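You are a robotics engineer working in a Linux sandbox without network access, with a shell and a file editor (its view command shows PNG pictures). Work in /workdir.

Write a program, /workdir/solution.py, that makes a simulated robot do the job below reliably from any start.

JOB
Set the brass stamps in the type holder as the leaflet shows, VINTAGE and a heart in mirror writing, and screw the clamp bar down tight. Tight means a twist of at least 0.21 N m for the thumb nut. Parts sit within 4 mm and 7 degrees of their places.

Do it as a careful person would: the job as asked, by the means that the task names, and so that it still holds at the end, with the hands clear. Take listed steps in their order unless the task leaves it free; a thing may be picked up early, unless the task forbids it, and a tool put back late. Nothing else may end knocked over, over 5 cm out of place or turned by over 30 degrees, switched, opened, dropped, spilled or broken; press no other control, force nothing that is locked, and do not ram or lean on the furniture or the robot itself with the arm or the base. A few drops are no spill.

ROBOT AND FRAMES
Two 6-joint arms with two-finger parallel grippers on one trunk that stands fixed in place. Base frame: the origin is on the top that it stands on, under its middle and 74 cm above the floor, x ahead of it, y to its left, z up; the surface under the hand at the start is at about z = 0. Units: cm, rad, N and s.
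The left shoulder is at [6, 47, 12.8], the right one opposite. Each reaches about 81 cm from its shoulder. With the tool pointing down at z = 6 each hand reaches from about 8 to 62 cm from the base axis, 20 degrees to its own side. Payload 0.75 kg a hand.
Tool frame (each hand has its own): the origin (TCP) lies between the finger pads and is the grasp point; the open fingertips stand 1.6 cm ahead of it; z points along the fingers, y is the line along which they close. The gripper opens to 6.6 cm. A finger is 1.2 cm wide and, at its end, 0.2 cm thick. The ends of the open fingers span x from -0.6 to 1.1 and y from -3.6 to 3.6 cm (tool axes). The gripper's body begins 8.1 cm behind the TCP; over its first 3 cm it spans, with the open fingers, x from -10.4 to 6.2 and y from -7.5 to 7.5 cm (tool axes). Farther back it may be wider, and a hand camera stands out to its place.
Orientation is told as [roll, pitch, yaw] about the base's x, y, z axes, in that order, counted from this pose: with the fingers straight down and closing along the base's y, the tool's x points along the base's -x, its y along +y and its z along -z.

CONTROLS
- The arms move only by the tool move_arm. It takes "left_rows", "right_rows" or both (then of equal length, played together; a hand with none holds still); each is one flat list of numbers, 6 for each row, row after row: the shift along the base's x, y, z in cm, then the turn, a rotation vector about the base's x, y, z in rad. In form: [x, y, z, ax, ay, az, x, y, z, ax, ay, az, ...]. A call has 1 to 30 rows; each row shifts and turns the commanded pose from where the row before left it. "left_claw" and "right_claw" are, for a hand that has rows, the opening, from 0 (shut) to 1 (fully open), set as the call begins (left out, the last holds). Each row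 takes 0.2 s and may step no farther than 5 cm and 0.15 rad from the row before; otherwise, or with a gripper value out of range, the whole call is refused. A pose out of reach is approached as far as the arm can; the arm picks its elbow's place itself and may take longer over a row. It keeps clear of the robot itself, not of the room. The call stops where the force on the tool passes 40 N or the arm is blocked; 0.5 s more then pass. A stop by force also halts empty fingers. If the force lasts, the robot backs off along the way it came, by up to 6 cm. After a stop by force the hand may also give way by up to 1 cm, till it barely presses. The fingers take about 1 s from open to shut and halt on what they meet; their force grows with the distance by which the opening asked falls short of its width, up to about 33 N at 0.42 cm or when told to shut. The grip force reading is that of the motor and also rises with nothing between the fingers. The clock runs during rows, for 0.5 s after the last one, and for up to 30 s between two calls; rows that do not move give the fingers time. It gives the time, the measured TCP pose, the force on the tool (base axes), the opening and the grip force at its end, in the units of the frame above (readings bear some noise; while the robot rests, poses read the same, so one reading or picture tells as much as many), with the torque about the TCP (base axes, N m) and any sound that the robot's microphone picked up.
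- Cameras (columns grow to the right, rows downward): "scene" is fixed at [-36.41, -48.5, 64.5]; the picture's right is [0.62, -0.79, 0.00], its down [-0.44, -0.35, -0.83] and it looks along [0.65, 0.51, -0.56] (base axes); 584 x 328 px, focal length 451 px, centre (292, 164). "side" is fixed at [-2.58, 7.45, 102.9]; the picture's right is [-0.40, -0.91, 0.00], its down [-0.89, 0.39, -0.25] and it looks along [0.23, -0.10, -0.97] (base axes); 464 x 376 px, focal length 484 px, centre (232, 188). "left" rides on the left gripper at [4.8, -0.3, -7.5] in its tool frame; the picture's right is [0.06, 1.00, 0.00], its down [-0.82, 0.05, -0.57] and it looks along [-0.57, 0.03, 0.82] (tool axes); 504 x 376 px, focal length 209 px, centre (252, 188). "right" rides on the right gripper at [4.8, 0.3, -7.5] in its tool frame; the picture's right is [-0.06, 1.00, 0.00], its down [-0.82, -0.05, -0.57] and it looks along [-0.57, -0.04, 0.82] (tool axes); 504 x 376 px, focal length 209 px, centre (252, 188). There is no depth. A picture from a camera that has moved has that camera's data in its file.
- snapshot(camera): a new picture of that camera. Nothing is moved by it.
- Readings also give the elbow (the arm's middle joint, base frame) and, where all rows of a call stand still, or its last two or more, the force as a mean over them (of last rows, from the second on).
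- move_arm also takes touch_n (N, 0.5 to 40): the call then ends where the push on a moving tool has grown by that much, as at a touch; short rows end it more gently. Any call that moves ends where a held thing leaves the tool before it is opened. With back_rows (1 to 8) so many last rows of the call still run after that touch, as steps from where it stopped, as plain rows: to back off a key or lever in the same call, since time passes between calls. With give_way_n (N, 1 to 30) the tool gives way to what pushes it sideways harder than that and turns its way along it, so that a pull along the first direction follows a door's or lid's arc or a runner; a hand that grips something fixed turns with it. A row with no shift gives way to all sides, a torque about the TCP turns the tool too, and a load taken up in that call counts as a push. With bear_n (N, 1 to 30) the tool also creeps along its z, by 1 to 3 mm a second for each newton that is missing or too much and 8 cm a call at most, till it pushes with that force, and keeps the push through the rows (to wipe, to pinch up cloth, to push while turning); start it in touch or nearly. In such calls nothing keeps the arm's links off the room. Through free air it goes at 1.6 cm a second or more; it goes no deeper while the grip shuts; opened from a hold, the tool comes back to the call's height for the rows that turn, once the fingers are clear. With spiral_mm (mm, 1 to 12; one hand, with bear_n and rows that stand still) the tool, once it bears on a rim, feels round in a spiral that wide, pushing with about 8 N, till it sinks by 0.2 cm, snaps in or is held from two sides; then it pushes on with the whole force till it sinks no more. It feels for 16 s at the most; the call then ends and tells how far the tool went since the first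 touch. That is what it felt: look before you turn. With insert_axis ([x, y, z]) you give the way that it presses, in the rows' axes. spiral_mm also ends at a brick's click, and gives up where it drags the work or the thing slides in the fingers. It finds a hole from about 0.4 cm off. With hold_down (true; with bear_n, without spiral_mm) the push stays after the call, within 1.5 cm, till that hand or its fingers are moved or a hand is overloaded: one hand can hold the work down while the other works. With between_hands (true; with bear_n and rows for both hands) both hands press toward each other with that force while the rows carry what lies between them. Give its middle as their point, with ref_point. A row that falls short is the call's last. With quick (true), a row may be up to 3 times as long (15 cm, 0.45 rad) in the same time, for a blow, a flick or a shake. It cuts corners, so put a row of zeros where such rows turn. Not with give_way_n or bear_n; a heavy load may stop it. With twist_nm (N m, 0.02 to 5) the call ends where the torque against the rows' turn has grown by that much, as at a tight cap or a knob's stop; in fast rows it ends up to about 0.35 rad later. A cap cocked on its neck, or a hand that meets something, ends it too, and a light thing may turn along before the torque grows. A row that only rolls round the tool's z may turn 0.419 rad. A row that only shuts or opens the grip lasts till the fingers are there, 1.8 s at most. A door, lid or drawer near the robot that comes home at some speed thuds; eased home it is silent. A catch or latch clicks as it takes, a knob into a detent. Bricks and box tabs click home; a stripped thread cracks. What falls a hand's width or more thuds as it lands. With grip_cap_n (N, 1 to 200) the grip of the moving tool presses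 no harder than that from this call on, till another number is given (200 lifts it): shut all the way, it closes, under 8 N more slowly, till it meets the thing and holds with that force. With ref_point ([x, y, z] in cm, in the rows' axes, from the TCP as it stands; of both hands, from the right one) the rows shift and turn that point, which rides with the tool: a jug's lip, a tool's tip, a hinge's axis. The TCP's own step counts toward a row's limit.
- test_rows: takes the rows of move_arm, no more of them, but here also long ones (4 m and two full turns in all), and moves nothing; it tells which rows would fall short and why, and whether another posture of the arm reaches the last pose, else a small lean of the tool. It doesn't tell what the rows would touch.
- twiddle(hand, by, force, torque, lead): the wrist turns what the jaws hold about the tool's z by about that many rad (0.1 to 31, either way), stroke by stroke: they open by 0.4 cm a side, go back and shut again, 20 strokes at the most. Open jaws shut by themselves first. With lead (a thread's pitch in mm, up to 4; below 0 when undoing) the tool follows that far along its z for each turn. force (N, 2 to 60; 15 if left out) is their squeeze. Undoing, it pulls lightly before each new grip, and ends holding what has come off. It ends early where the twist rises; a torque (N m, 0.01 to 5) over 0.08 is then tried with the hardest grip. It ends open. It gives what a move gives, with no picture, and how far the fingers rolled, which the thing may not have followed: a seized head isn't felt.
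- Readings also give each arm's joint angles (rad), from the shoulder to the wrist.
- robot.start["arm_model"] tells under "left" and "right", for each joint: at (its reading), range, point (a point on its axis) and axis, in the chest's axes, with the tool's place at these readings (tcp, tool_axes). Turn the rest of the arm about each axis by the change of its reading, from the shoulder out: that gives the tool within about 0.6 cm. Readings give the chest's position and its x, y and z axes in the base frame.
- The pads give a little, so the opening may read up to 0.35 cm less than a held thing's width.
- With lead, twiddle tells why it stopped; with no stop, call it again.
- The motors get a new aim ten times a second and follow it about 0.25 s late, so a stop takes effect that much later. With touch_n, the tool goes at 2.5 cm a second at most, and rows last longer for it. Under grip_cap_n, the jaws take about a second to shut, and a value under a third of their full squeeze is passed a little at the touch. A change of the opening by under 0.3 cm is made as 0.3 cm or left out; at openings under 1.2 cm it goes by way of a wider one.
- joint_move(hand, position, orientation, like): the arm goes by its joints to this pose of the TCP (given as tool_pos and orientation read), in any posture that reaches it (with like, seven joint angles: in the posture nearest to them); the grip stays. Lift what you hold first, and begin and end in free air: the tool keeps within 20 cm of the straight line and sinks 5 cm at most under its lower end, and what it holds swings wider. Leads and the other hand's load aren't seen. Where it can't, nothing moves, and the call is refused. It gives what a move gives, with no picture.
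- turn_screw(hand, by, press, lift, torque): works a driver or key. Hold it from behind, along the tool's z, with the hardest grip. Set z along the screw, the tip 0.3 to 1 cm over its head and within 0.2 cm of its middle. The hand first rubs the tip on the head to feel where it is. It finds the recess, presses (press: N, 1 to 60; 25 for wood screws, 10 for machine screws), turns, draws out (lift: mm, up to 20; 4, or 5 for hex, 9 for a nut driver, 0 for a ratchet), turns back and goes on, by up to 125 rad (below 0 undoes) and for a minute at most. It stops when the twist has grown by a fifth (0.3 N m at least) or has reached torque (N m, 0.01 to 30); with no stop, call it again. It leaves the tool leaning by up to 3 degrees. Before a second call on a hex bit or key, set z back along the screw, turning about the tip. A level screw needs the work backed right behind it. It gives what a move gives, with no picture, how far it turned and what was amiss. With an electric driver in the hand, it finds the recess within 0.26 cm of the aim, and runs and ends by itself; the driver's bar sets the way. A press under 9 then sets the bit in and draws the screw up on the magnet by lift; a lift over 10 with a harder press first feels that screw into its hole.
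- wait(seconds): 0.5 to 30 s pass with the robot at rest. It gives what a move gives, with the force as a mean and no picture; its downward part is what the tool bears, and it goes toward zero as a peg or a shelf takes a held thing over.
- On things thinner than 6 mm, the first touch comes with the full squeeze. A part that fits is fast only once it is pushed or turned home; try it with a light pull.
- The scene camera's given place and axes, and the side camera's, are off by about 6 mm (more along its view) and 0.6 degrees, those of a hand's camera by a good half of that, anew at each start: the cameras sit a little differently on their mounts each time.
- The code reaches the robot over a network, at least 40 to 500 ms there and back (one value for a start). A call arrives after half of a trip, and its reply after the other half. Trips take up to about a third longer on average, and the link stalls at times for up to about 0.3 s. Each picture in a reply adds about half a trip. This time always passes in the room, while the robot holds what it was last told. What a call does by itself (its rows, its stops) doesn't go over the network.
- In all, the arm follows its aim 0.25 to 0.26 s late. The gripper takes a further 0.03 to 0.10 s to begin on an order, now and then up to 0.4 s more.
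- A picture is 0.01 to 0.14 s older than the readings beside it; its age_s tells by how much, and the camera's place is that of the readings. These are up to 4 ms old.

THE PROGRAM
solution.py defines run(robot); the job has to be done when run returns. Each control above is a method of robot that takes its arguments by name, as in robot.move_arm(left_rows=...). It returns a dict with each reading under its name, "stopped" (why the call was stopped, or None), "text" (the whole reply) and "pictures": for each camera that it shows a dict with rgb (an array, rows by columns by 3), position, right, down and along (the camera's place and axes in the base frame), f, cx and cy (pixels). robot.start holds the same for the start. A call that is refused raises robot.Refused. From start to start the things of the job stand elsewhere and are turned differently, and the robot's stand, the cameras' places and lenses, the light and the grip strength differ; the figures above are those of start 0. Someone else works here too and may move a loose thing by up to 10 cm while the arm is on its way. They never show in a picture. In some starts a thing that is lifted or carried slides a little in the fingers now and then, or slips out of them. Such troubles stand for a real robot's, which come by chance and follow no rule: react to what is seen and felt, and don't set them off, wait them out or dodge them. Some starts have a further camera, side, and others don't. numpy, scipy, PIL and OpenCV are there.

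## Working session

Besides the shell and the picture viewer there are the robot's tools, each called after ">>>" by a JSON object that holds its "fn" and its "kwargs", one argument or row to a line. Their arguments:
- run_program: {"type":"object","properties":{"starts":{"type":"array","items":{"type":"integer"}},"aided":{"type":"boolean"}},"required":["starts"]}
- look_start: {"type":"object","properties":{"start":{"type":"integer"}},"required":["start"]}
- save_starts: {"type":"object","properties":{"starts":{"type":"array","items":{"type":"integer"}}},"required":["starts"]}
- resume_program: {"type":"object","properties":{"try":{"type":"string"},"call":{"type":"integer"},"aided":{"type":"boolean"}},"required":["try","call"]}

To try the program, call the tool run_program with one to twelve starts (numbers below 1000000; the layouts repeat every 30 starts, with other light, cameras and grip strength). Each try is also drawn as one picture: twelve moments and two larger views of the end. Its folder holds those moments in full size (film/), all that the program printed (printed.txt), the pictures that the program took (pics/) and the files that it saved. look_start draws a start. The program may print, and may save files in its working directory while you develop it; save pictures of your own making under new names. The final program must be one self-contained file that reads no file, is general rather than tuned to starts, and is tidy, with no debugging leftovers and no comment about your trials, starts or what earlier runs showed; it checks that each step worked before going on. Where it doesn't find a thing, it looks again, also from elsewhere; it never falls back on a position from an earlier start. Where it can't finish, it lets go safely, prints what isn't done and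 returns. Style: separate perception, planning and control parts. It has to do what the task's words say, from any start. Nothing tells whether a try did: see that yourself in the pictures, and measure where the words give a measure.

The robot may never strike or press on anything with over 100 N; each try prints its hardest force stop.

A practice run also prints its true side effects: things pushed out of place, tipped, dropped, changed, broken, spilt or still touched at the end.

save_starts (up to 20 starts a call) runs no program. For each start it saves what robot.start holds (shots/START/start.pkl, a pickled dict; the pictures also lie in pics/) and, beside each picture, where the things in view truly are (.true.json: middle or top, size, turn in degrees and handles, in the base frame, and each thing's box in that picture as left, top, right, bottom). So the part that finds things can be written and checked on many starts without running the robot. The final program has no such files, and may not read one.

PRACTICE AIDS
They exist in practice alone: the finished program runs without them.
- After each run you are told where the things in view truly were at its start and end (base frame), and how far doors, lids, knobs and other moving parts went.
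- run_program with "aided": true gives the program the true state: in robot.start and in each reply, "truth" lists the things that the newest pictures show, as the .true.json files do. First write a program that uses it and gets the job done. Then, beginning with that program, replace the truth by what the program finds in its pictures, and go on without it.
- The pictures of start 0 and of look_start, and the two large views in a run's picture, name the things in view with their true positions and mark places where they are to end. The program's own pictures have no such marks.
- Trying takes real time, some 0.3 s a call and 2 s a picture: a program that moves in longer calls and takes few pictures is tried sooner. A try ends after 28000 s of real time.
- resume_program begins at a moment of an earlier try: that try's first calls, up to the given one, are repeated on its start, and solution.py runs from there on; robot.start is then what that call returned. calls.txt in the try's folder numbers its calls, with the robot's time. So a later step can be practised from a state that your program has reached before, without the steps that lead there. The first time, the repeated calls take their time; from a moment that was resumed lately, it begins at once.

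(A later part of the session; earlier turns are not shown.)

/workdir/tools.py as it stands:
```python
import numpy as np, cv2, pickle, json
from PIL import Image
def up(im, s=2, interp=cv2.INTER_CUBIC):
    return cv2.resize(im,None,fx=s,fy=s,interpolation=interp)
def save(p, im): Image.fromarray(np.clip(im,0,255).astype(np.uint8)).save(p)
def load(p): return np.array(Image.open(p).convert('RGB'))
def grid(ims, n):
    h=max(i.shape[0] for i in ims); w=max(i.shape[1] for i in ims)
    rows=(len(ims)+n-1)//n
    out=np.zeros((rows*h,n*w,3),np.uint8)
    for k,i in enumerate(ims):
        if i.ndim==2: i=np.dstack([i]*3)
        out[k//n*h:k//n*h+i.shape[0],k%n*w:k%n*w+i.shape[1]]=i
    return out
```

View /workdir/tmp/a.png

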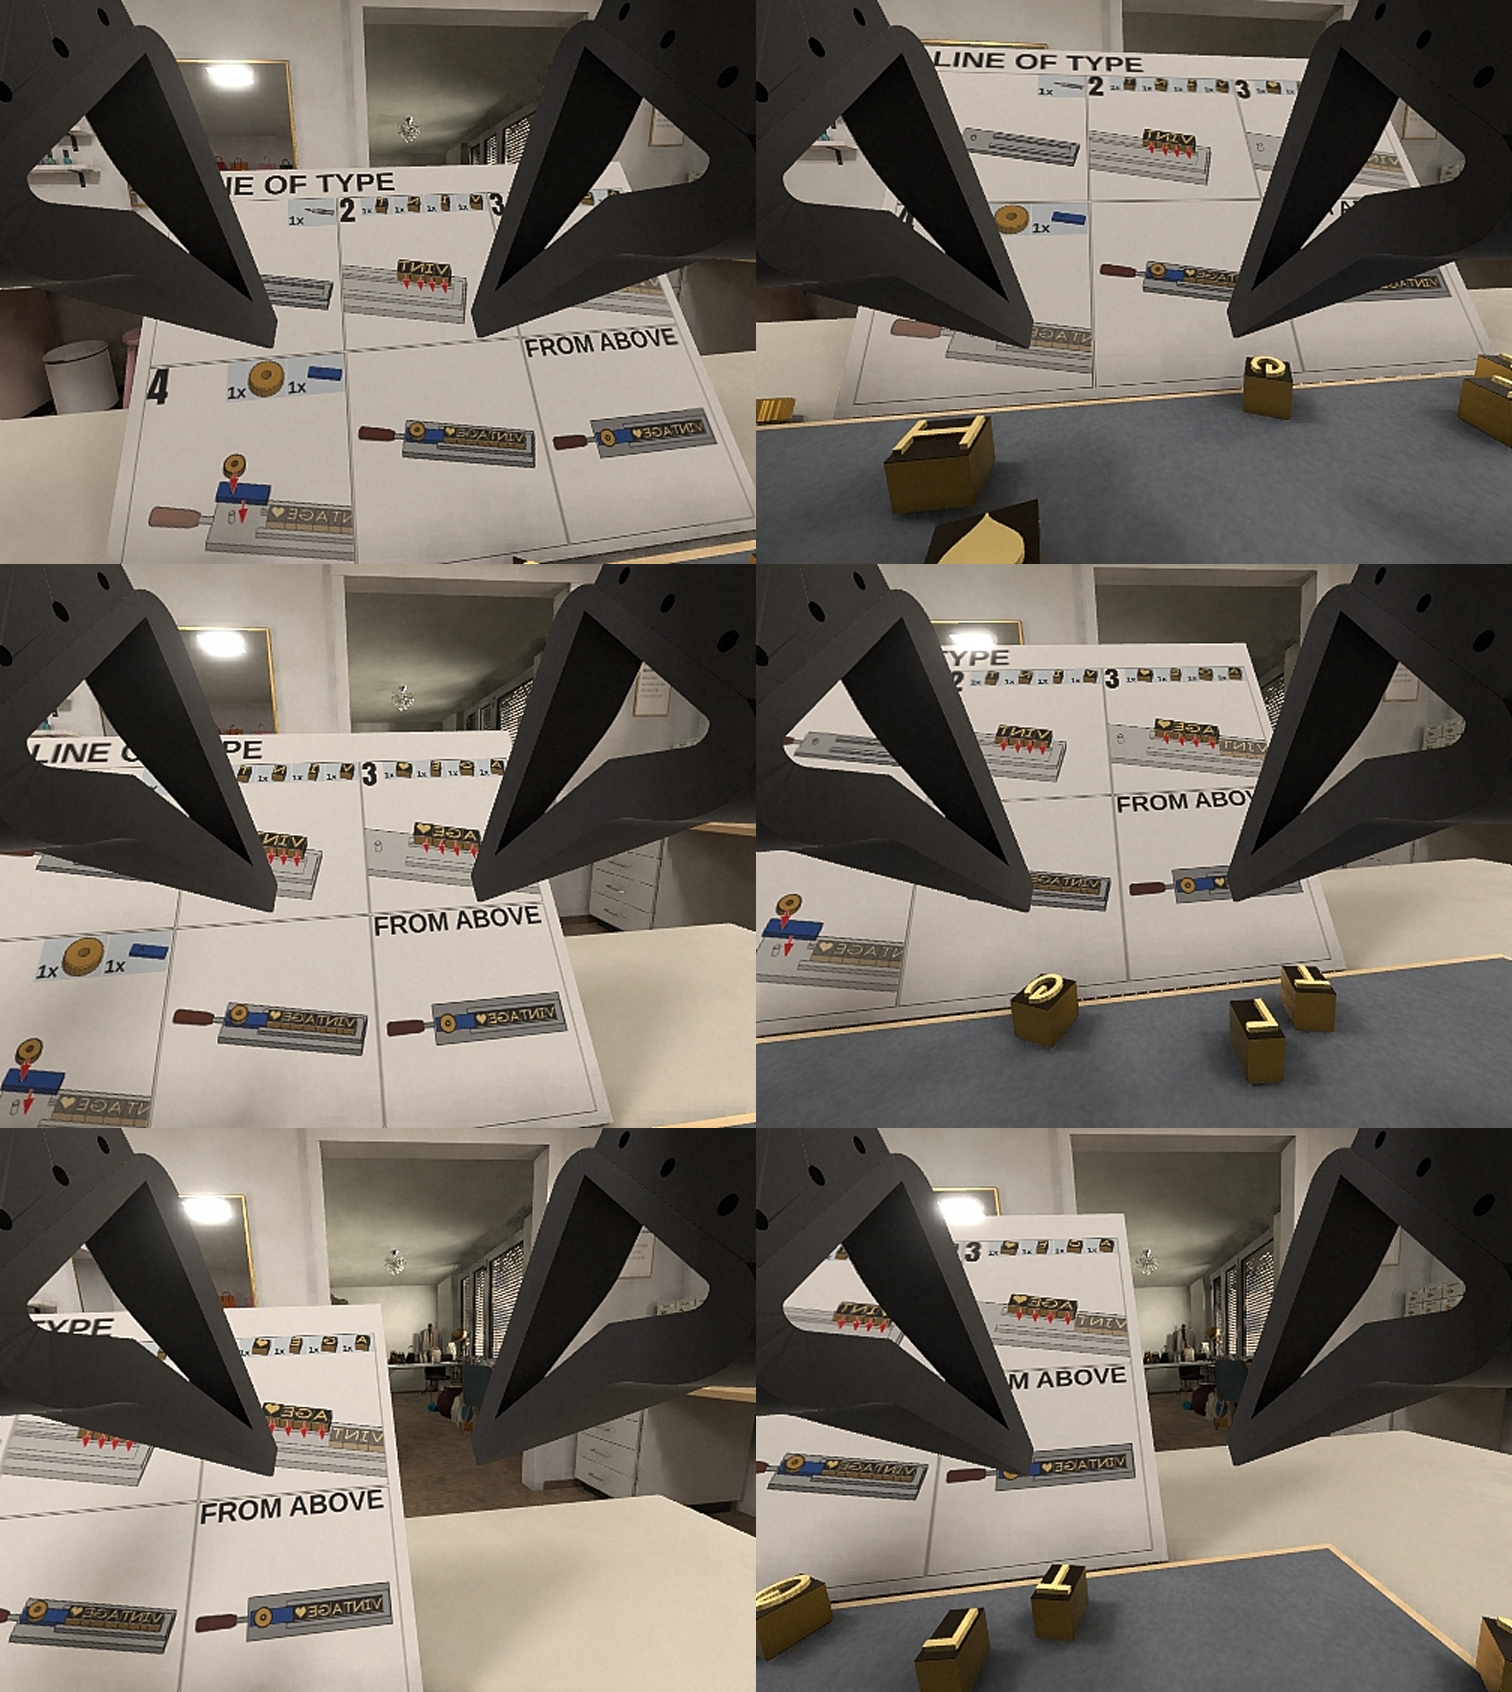

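View /workdir/tmp/b.png

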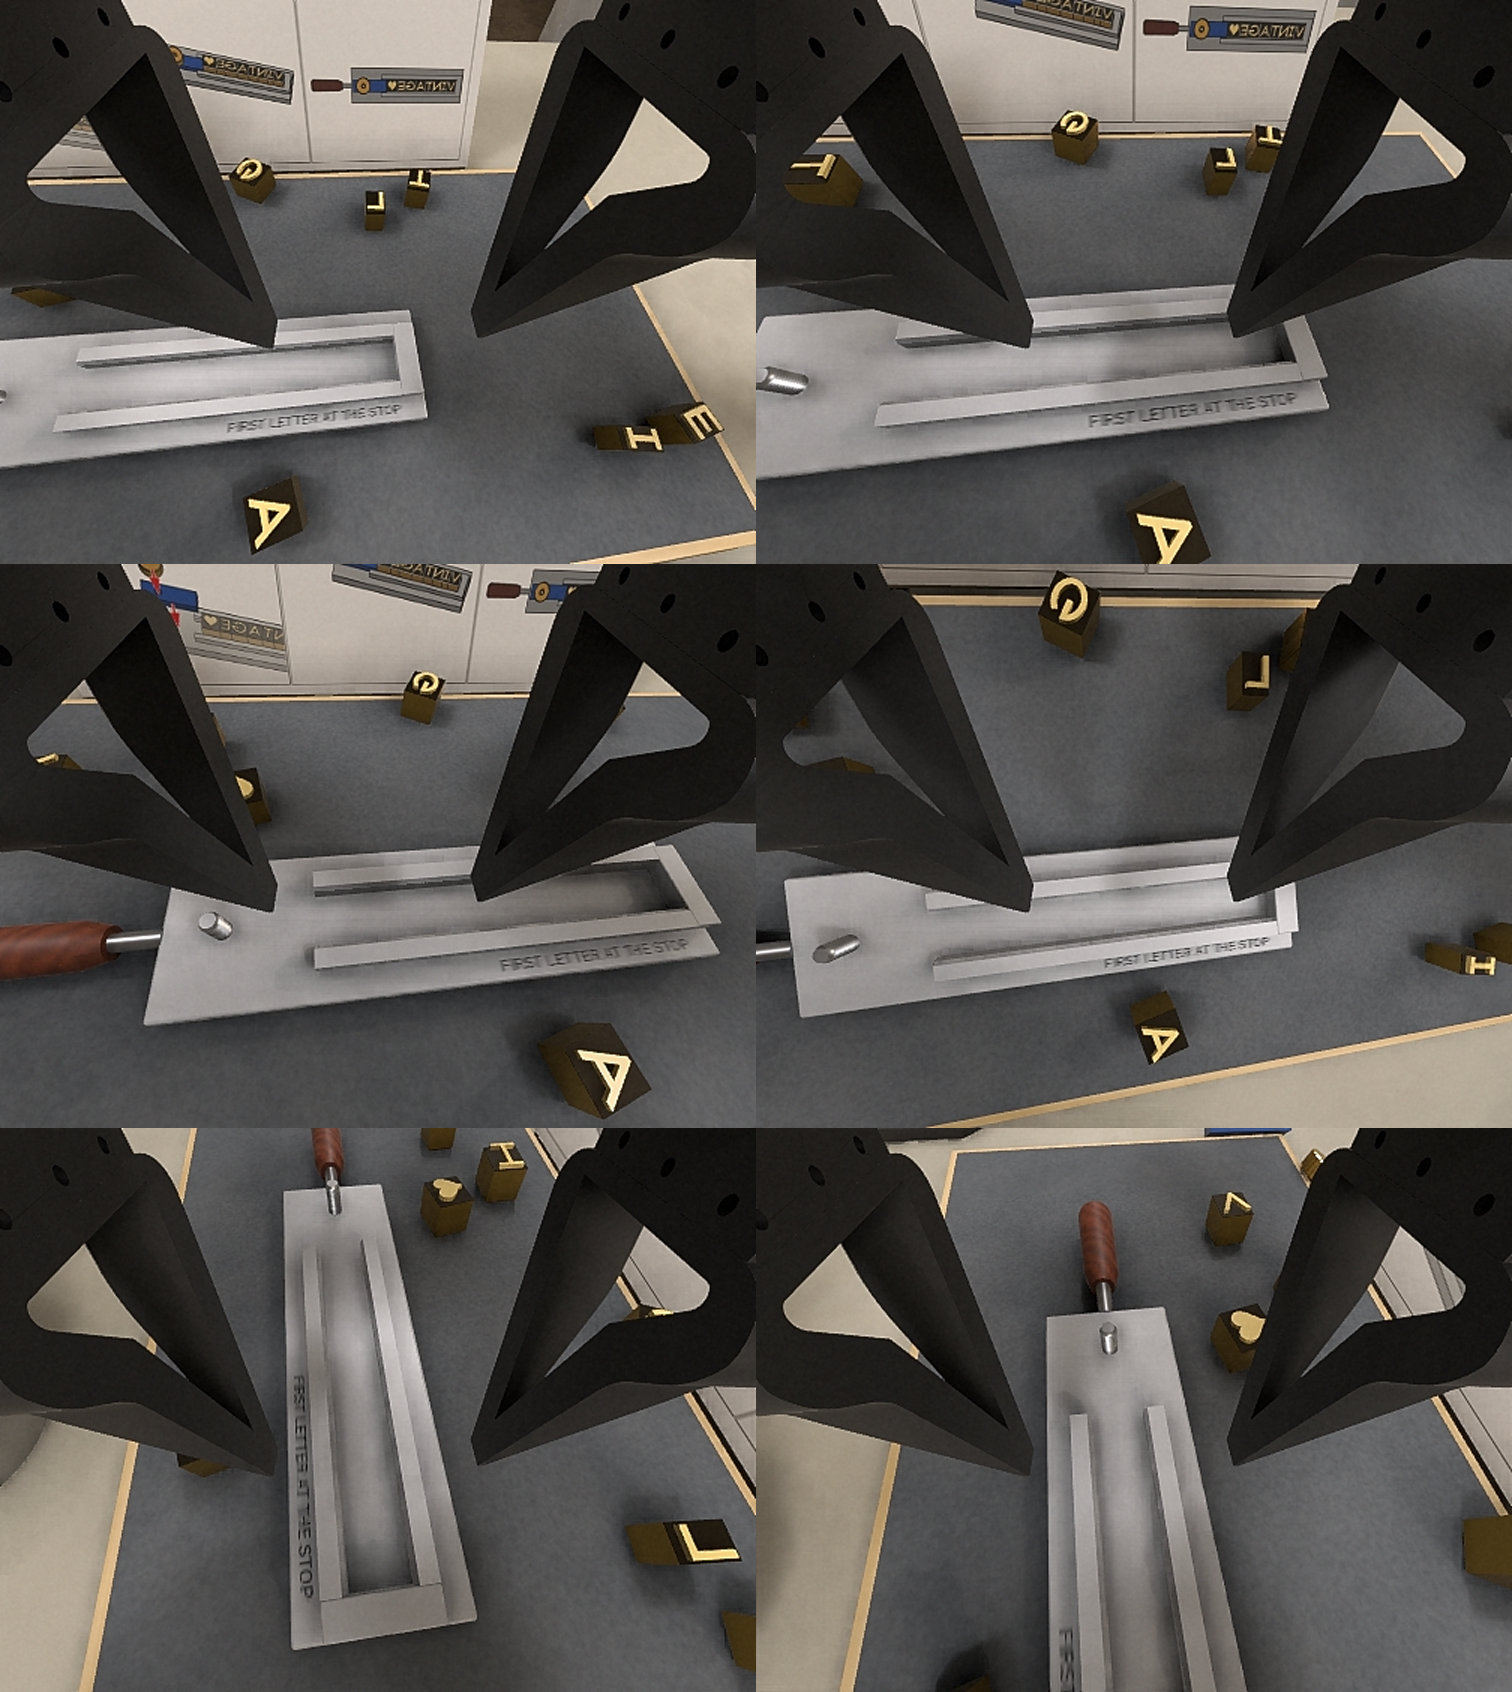

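View /workdir/tmp/c.png

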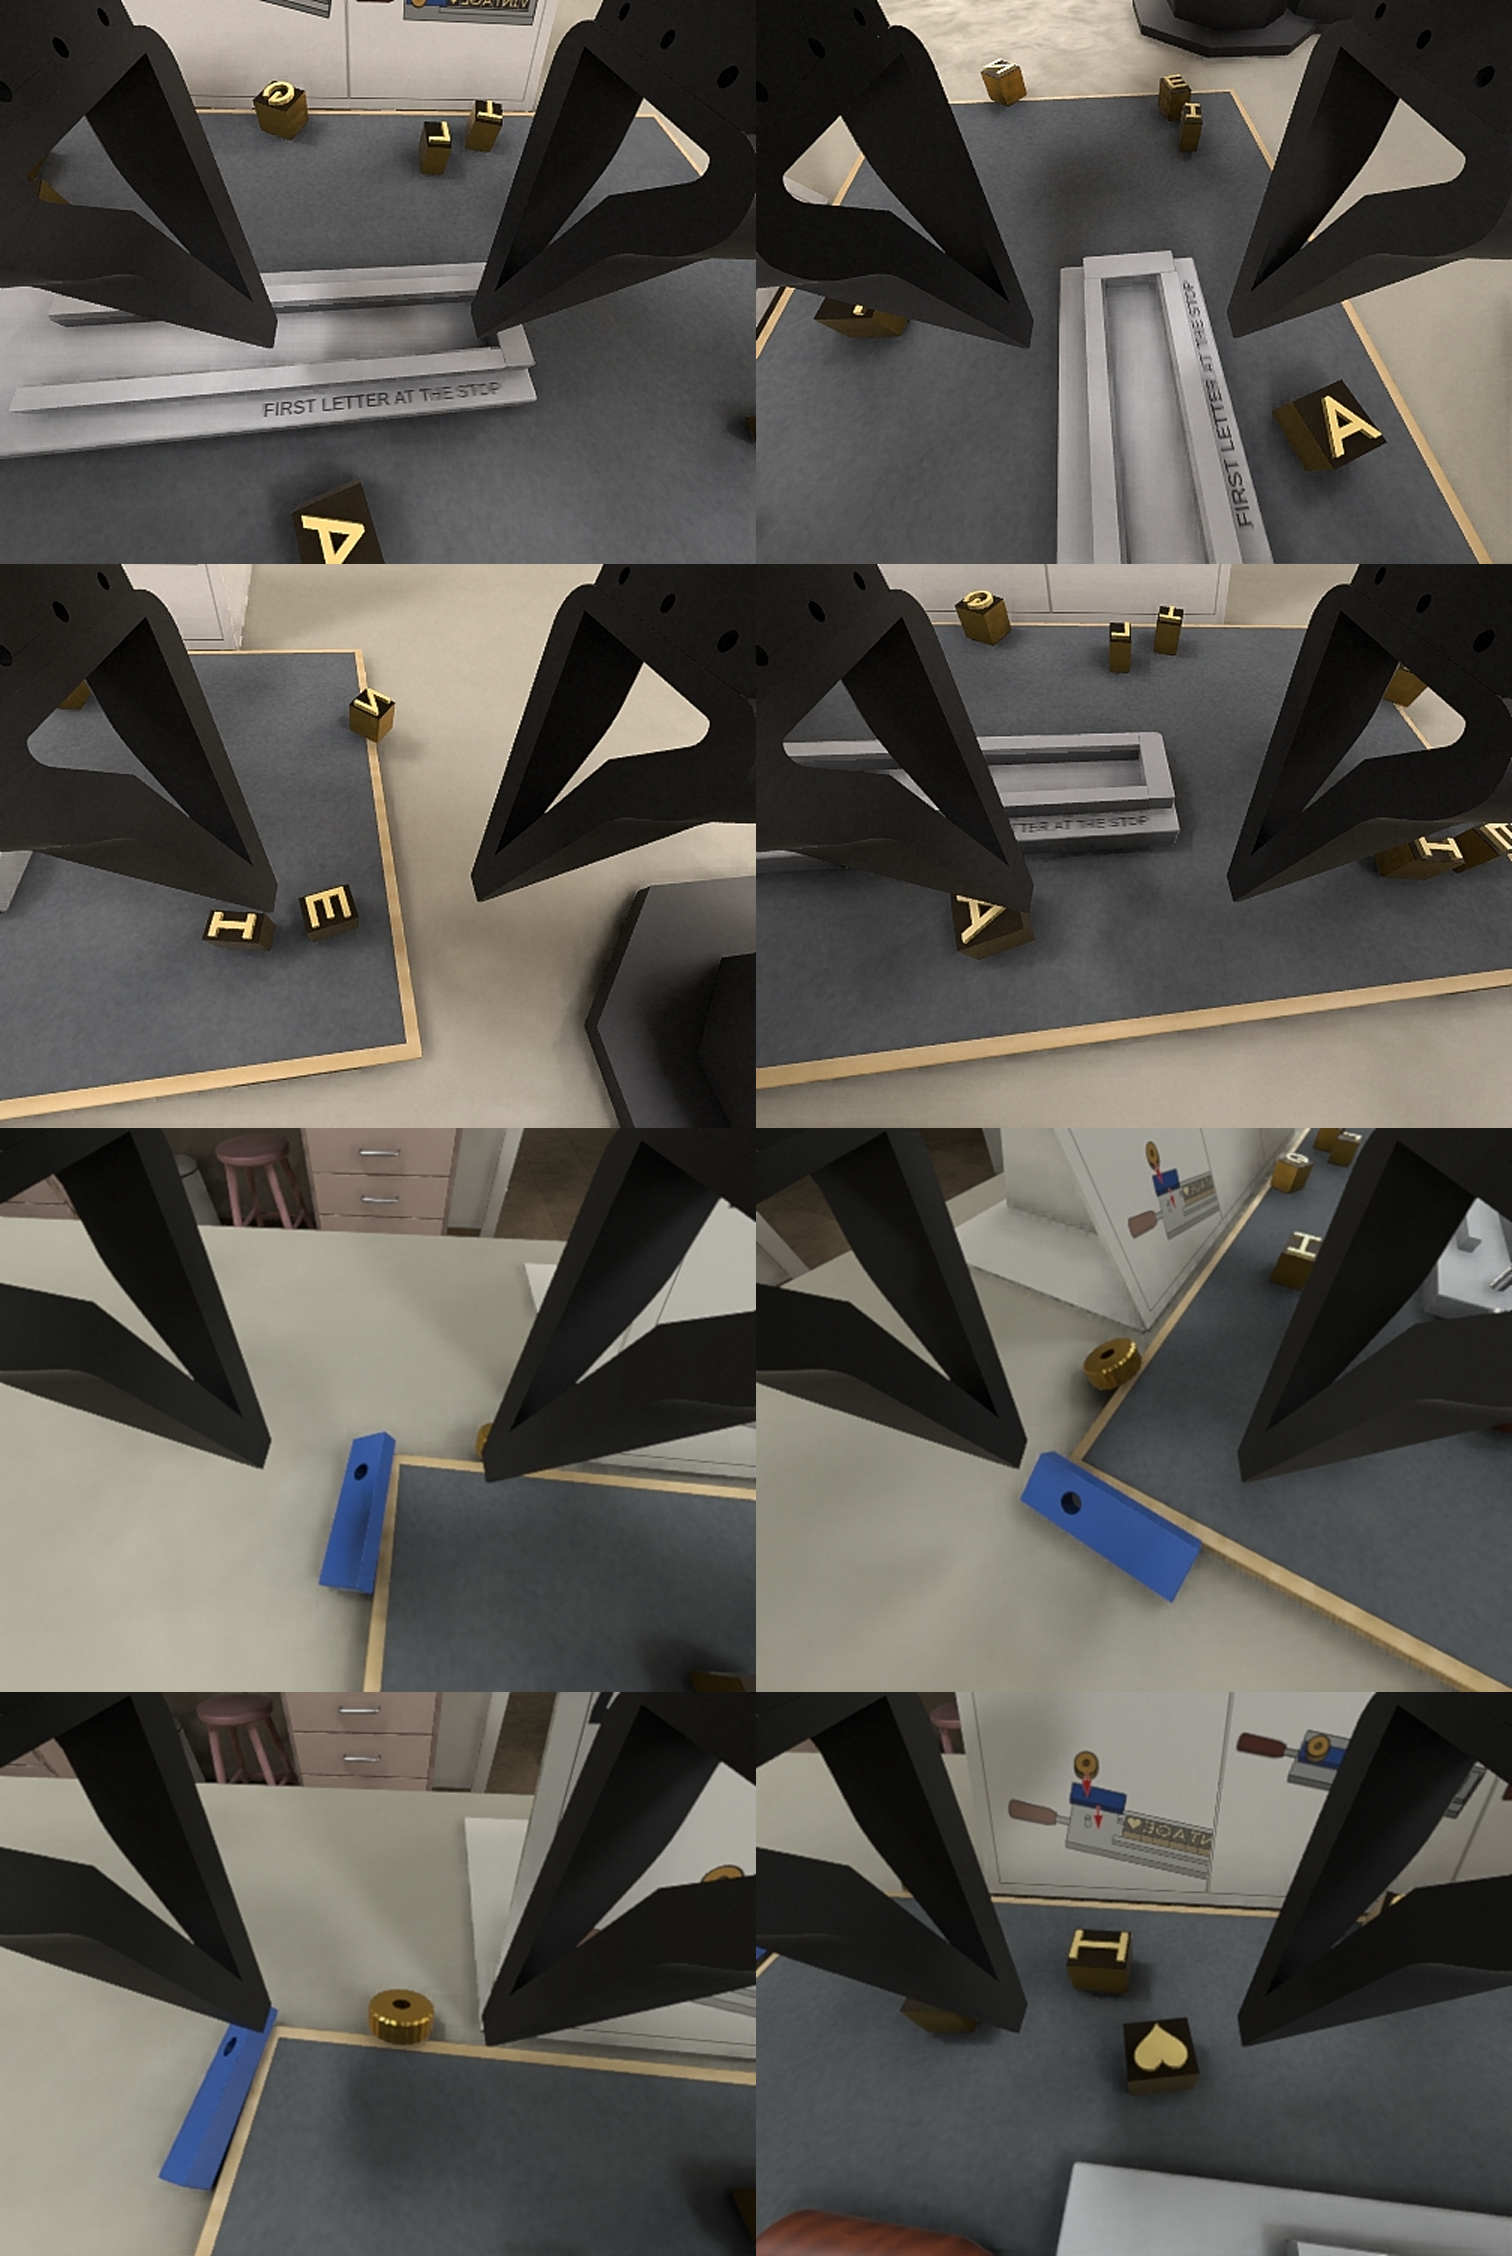

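```bash
cd /workdir; python3 -c "
from tools import *
for c in ['left','right']:
    ims=[load(f'shots/{s}/pics/000_{c}.png')[::-1,::-1].copy() for s in range(12)]
    save(f'tmp/{c}.png',grid(ims,4))
import pickle
from scipy.spatial.transform import Rotation as Rot
R0=np.diag([-1.,1.,-1.])
for s in range(6):
    S=pickle.load(open(f'shots/{s}/start.pkl','rb'))
    for h in ['left','right']:
        R=Rot.from_euler('xyz',S[h+'_orientation']).as_matrix()@R0
        P=S['pictures'][h]
        print(s,h,np.round(R.T@(P['position']-S[h+'_tool_pos']),2),np.round(R.T@P['right'],3),np.round(R.T@P['along'],3))
"
```

```text
0 left [ 4.78 -0.29 -7.55] [0.06  0.998 0.   ] [-0.573  0.034  0.819]
0 right [ 4.91  0.29 -7.45] [-0.059  0.998  0.002] [-0.573 -0.036  0.819]
1 left [ 4.74 -0.3  -7.51] [ 0.06   0.998 -0.   ] [-0.573  0.035  0.819]
1 right [ 4.91  0.28 -7.46] [-0.059  0.998  0.001] [-0.573 -0.034  0.819]
2 left [ 4.75 -0.32 -7.53] [0.06  0.998 0.001] [-0.573  0.034  0.819]
2 right [ 4.94  0.26 -7.42] [-0.059  0.998  0.002] [-0.573 -0.035  0.819]
3 left [ 4.7  -0.28 -7.49] [ 0.058  0.998 -0.001] [-0.574  0.034  0.818]
3 right [ 4.75  0.27 -7.19] [-0.061  0.998  0.   ] [-0.574 -0.036  0.818]
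4 left [ 4.76 -0.3  -7.53] [ 0.06   0.998 -0.002] [-0.574  0.036  0.818]
4 right [ 4.97  0.27 -7.44] [-0.059  0.998 -0.003] [-0.575 -0.031  0.818]
5 left [ 4.75 -0.29 -7.53] [0.06  0.998 0.001] [-0.574  0.034  0.818]
5 right [ 4.89  0.26 -7.46] [-0.059  0.998  0.001] [-0.573 -0.035  0.819]
```

View /workdir/tmp/left.png

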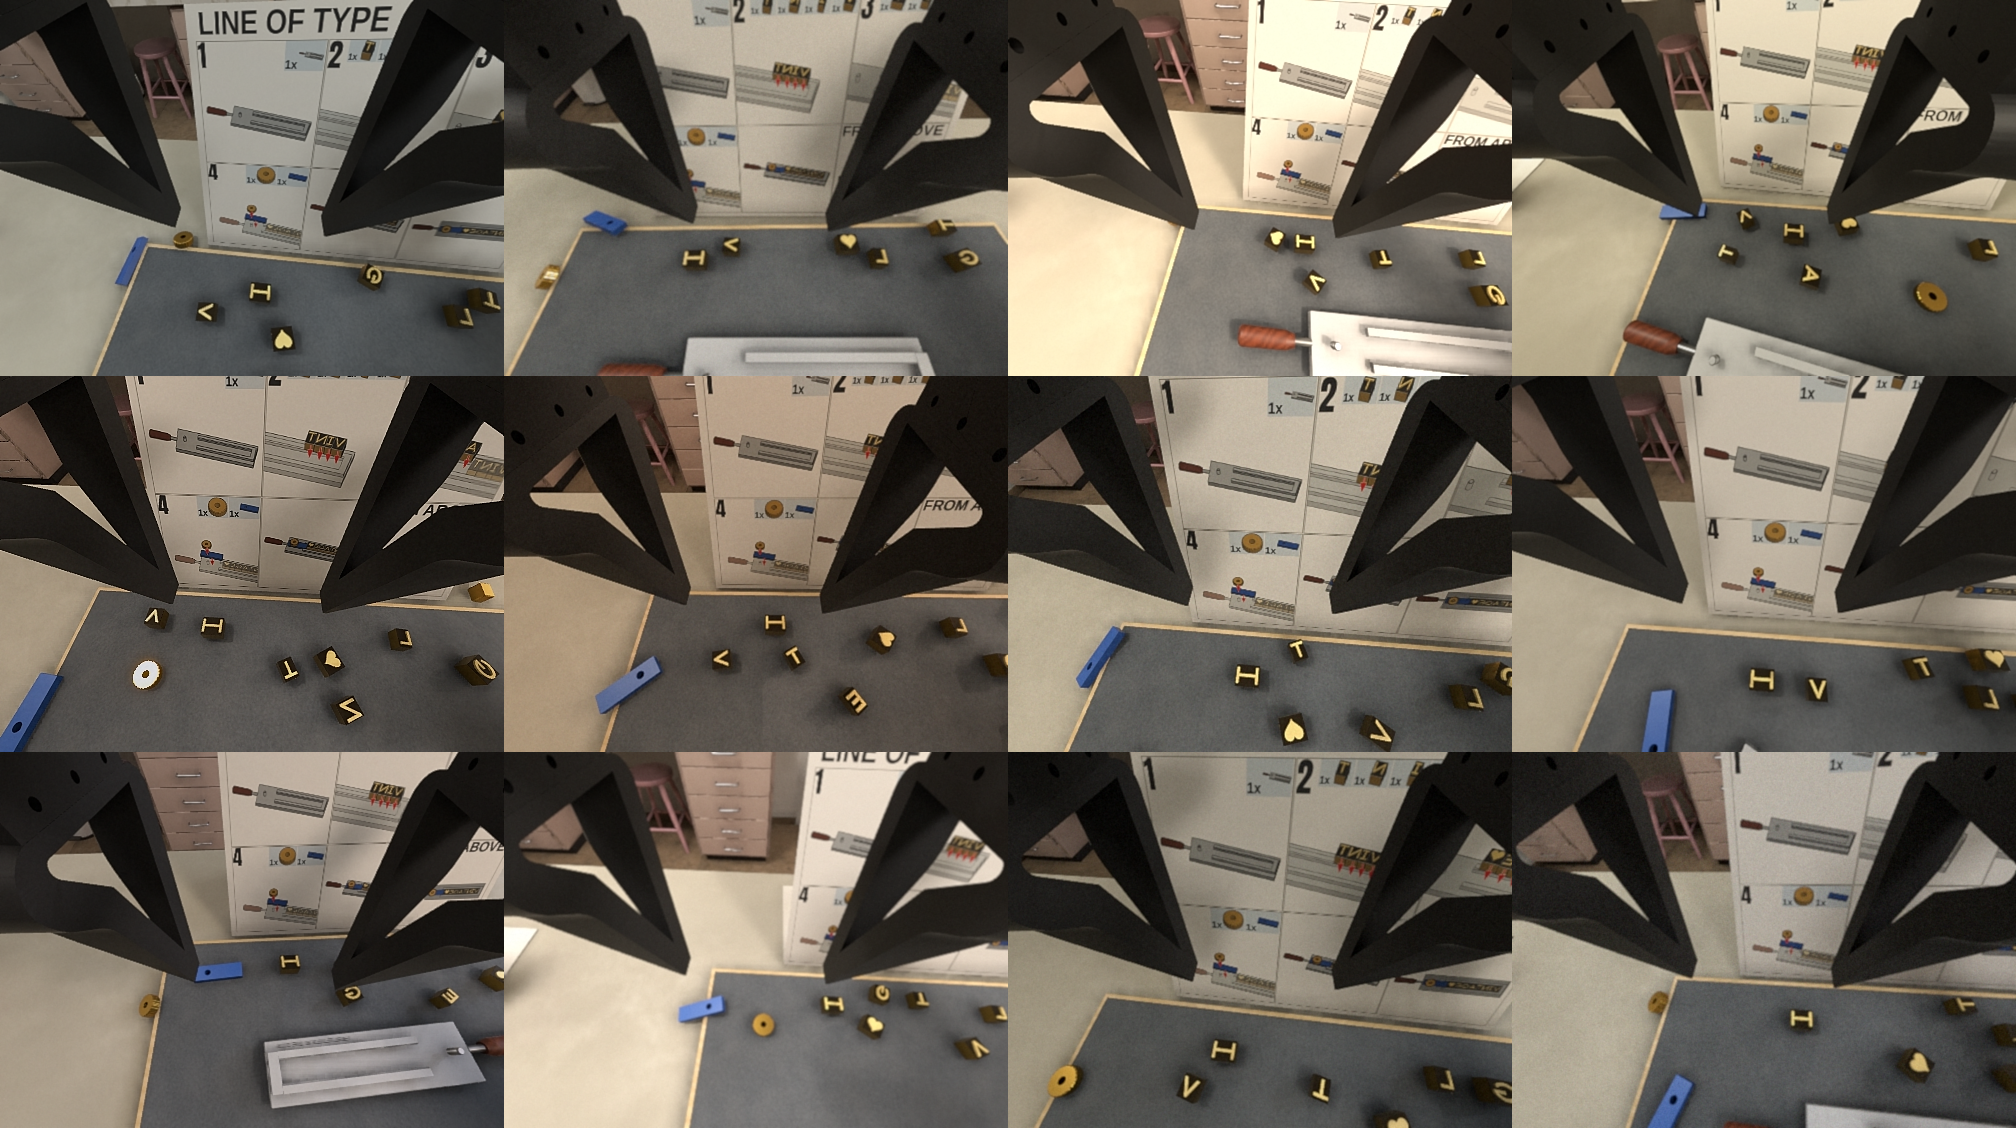

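View /workdir/tmp/right.png

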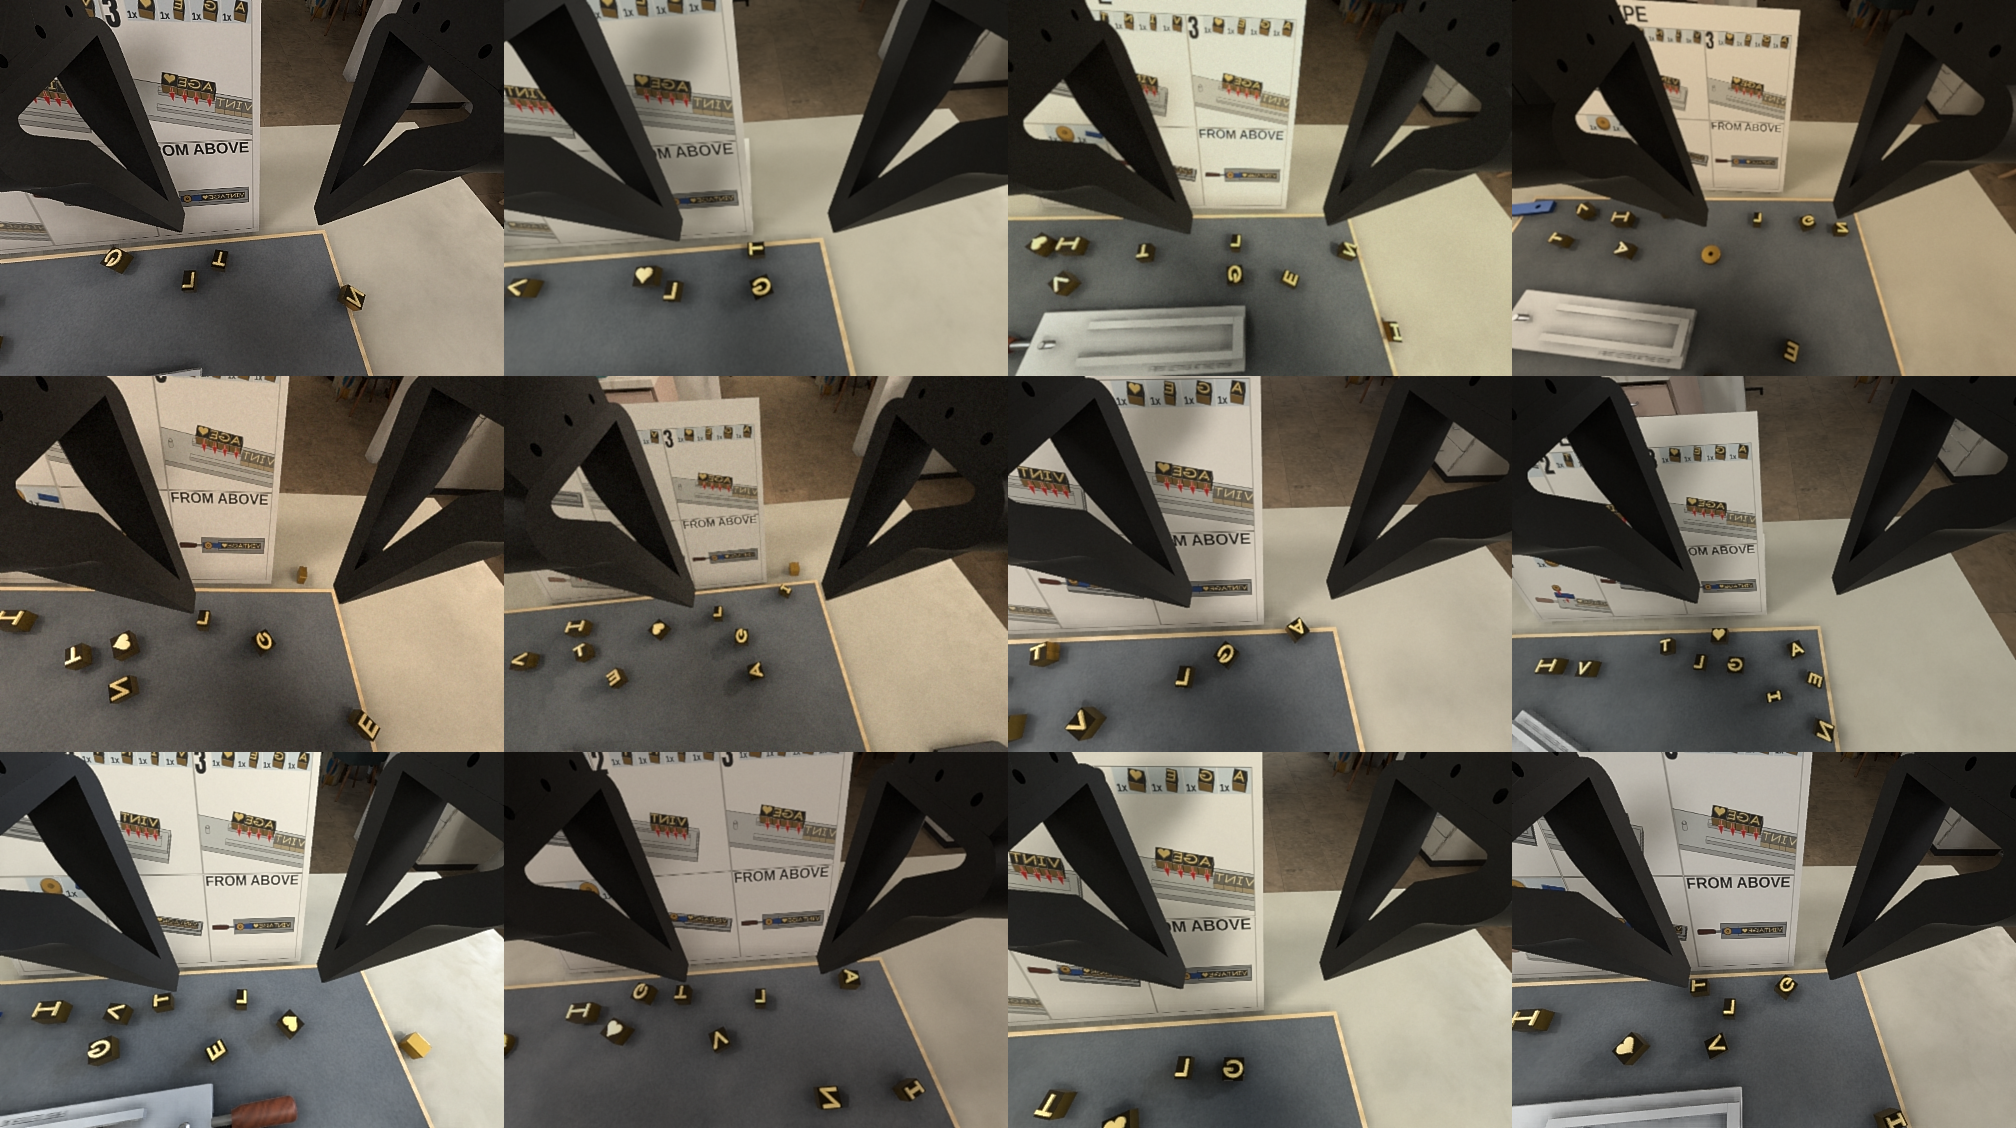

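```bash
cd /workdir
cat > kin.py <<'EOF'
import numpy as np
from scipy.spatial.transform import Rotation as Rot
R0=np.diag([-1.,1.,-1.])
def Rof(rpy): return Rot.from_euler('xyz',rpy).as_matrix()@R0
def rv(w): return Rot.from_rotvec(w).as_matrix()
def lg(R): return Rot.from_matrix(R).as_rotvec()
J=[0,1,3,4,5,6]
class Kin:
    def __init__(s,start,h):
        m=start['arm_model'][h]; c=np.array([0,0,12.8])
        s.at=np.array(m['at'])[J]; s.pt=np.array(m['point'])[J]+c; s.ax=np.array(m['axis'])[J]; s.ax/=np.linalg.norm(s.ax,axis=1)[:,None]
        s.tcp=np.array(m['tcp'])+c; s.R=Rot.from_matrix(np.array(m['tool_axes']).T).as_matrix(); s.rng=np.array(m['range'])[J]
    def fk(s,q,jac=False):
        R=np.eye(3); t=np.zeros(3); A=[];P=[]
        for i in range(6):
            A.append(R@s.ax[i]); P.append(R@s.pt[i]+t)
            Ri=rv(s.ax[i]*(q[i]-s.at[i])); t=t+R@(s.pt[i]-Ri@s.pt[i]); R=R@Ri
        p=R@s.tcp+t; Rr=R@s.R
        if jac:
            A=np.array(A);P=np.array(P)
            return p,Rr,np.vstack([np.cross(A,p-P).T,A.T])
        return p,Rr
    def ik(s,p,R,q):
        q=np.array(q,float)
        for _ in range(30):
            a,B,Jc=s.fk(q,True); e=np.r_[p-a,lg(R@B.T)]
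            d=np.linalg.lstsq(Jc,e,rcond=None)[0]; q+=d/max(1,np.abs(d).max()/0.3)
            if np.abs(d).max()<1e-7: break
        return q
EOF
python3 -c "
from kin import *
import pickle
np.set_printoptions(precision=3,suppress=True,linewidth=200)
S=pickle.load(open('shots/0/start.pkl','rb')); L=pickle.load(open('runs/003_start0/log.pkl','rb'))
for h in ['left','right']:
    K=Kin(S,h); print(K.fk(np.zeros(6),True)[:2])
    last=None
    for r in L:
        if 'clock' in r:
            last=r
        elif h in r['pictures']:
            q=np.array(last[h+'_joint angles'])[J]; p,R=K.fk(q); Rr=Rof(last[h+'_orientation']); P=r['pictures'][h]
            print(h,q,p-last[h+'_tool_pos'],lg(R@Rr.T),Rr.T@(P['position']-last[h+'_tool_pos']),R.T@(P['position']-p))
"
```

```text
(array([11.95 , 47.004, 92.779]), array([[ 1.   ,  0.001, -0.001],
       [-0.001,  1.   ,  0.   ],
       [ 0.001, -0.   ,  1.   ]]))
left [ 0.447 -0.016  2.079  0.01   1.068  0.445] [ 0.036 -0.012  0.01 ] [-0.    -0.001 -0.001] [ 4.714 -0.276 -7.461] [ 4.738 -0.274 -7.458]
left [ 0.456  0.042  2.089  0.026  1.025 -0.747] [ 0.004 -0.031  0.004] [-0.  0.  0.] [ 4.74  -0.314 -7.528] [ 4.771 -0.305 -7.525]
left [0.562 0.134 1.939 0.014 1.065 0.553] [-0.02  -0.017 -0.02 ] [-0. -0.  0.] [ 4.762 -0.31  -7.523] [ 4.74  -0.293 -7.544]
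left [1.019 0.291 1.716 0.003 1.131 1.014] [-0.     0.048 -0.03 ] [0.001 0.002 0.001] [ 4.734 -0.317 -7.508] [ 4.746 -0.355 -7.53 ]
(array([ 11.94 , -47.006,  92.776]), array([[ 1.   , -0.001, -0.001],
       [ 0.001,  1.   , -0.   ],
       [ 0.001,  0.   ,  1.   ]]))
right [ 1.339  0.972  0.278 -0.744  1.651  1.164] [ 0.019  0.012 -0.022] [-0.001  0.     0.001] [ 4.862  0.272 -7.433] [ 4.863  0.264 -7.46 ]
right [ 1.388  0.845  0.895 -0.778  1.34   1.529] [-0.043  0.068  0.008] [0.002 0.    0.001] [ 4.949  0.25  -7.42 ] [ 4.927  0.191 -7.382]
right [ 1.283  0.344  1.4   -0.78   1.255  1.463] [-0.012  0.023  0.014] [ 0.001  0.001 -0.   ] [ 4.931  0.237 -7.452] [ 4.943  0.213 -7.426]
right [ 1.342  0.394  1.635 -0.869  1.093  1.747] [ 0.002 -0.033 -0.013] [-0.001  0.001 -0.001] [ 4.956  0.189 -7.394] [ 4.954  0.212 -7.402]
right [ 1.18  -0.038  1.899 -0.81   1.091  1.484] [ 0.001 -0.015  0.01 ] [-0. -0. -0.] [ 4.941  0.194 -7.413] [ 4.946  0.207 -7.408]
right [ 1.258  0.059  2.122 -0.963  0.941  1.845] [ 0.007 -0.004  0.024] [ 0.    -0.001 -0.001] [ 4.985  0.23  -7.433] [ 5.     0.222 -7.426]
right [1.171 0.291 1.536 0.11  1.375 1.143] [-0.001  0.01  -0.014] [-0. -0. -0.] [ 4.974  0.319 -7.464] [ 4.971  0.307 -7.48 ]
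right [1.204 0.51  1.33  0.117 1.363 1.173] [ 0.022 -0.024 -0.03 ] [-0.     0.001 -0.   ] [ 4.895  0.334 -7.395] [ 4.924  0.353 -7.419]
right [1.251 0.785 0.852 0.117 1.557 1.243] [ 0.003  0.005 -0.021] [-0.    -0.001 -0.   ] [ 4.897  0.349 -7.43 ] [ 4.893  0.34  -7.457]
right [1.002 0.771 0.956 0.522 1.766 1.033] [-0.037  0.054  0.009] [ 0.001 -0.     0.001] [ 4.97   0.243 -7.423] [ 4.931  0.196 -7.439]
right [ 1.244  0.515  1.382 -0.024  1.401 -0.307] [ 0.015  0.01  -0.021] [-0.     0.002 -0.001] [ 4.953  0.243 -7.4  ] [ 4.968  0.267 -7.417]
right [ 1.302  0.927  0.62  -0.021  1.742 -0.269] [ 0.002  0.016 -0.014] [ 0.    -0.    -0.001] [ 4.872  0.263 -7.504] [ 4.89   0.259 -7.516]
right [1.196 0.456 1.475 0.117 1.279 1.143] [ 0.042 -0.015 -0.015] [ 0.    -0.001 -0.001] [ 4.93   0.244 -7.423] [ 4.966  0.259 -7.438]
right [1.203 0.302 1.716 0.042 1.038 2.751] [ 0.003  0.037 -0.006] [ 0.001  0.001 -0.002] [ 4.905  0.251 -7.436] [ 4.88   0.236 -7.438]
right [ 1.023 -0.265  2.386  0.127  1.089  0.962] [ 0.034 -0.017  0.002] [-0.    -0.002 -0.   ] [ 4.902  0.174 -7.423] [ 4.921  0.19  -7.426]
right [1.302 0.288 1.758 0.131 1.14  1.244] [ 0.012 -0.008  0.043] [ 0.001 -0.001  0.001] [ 4.876  0.335 -7.46 ] [ 4.874  0.357 -7.421]
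```

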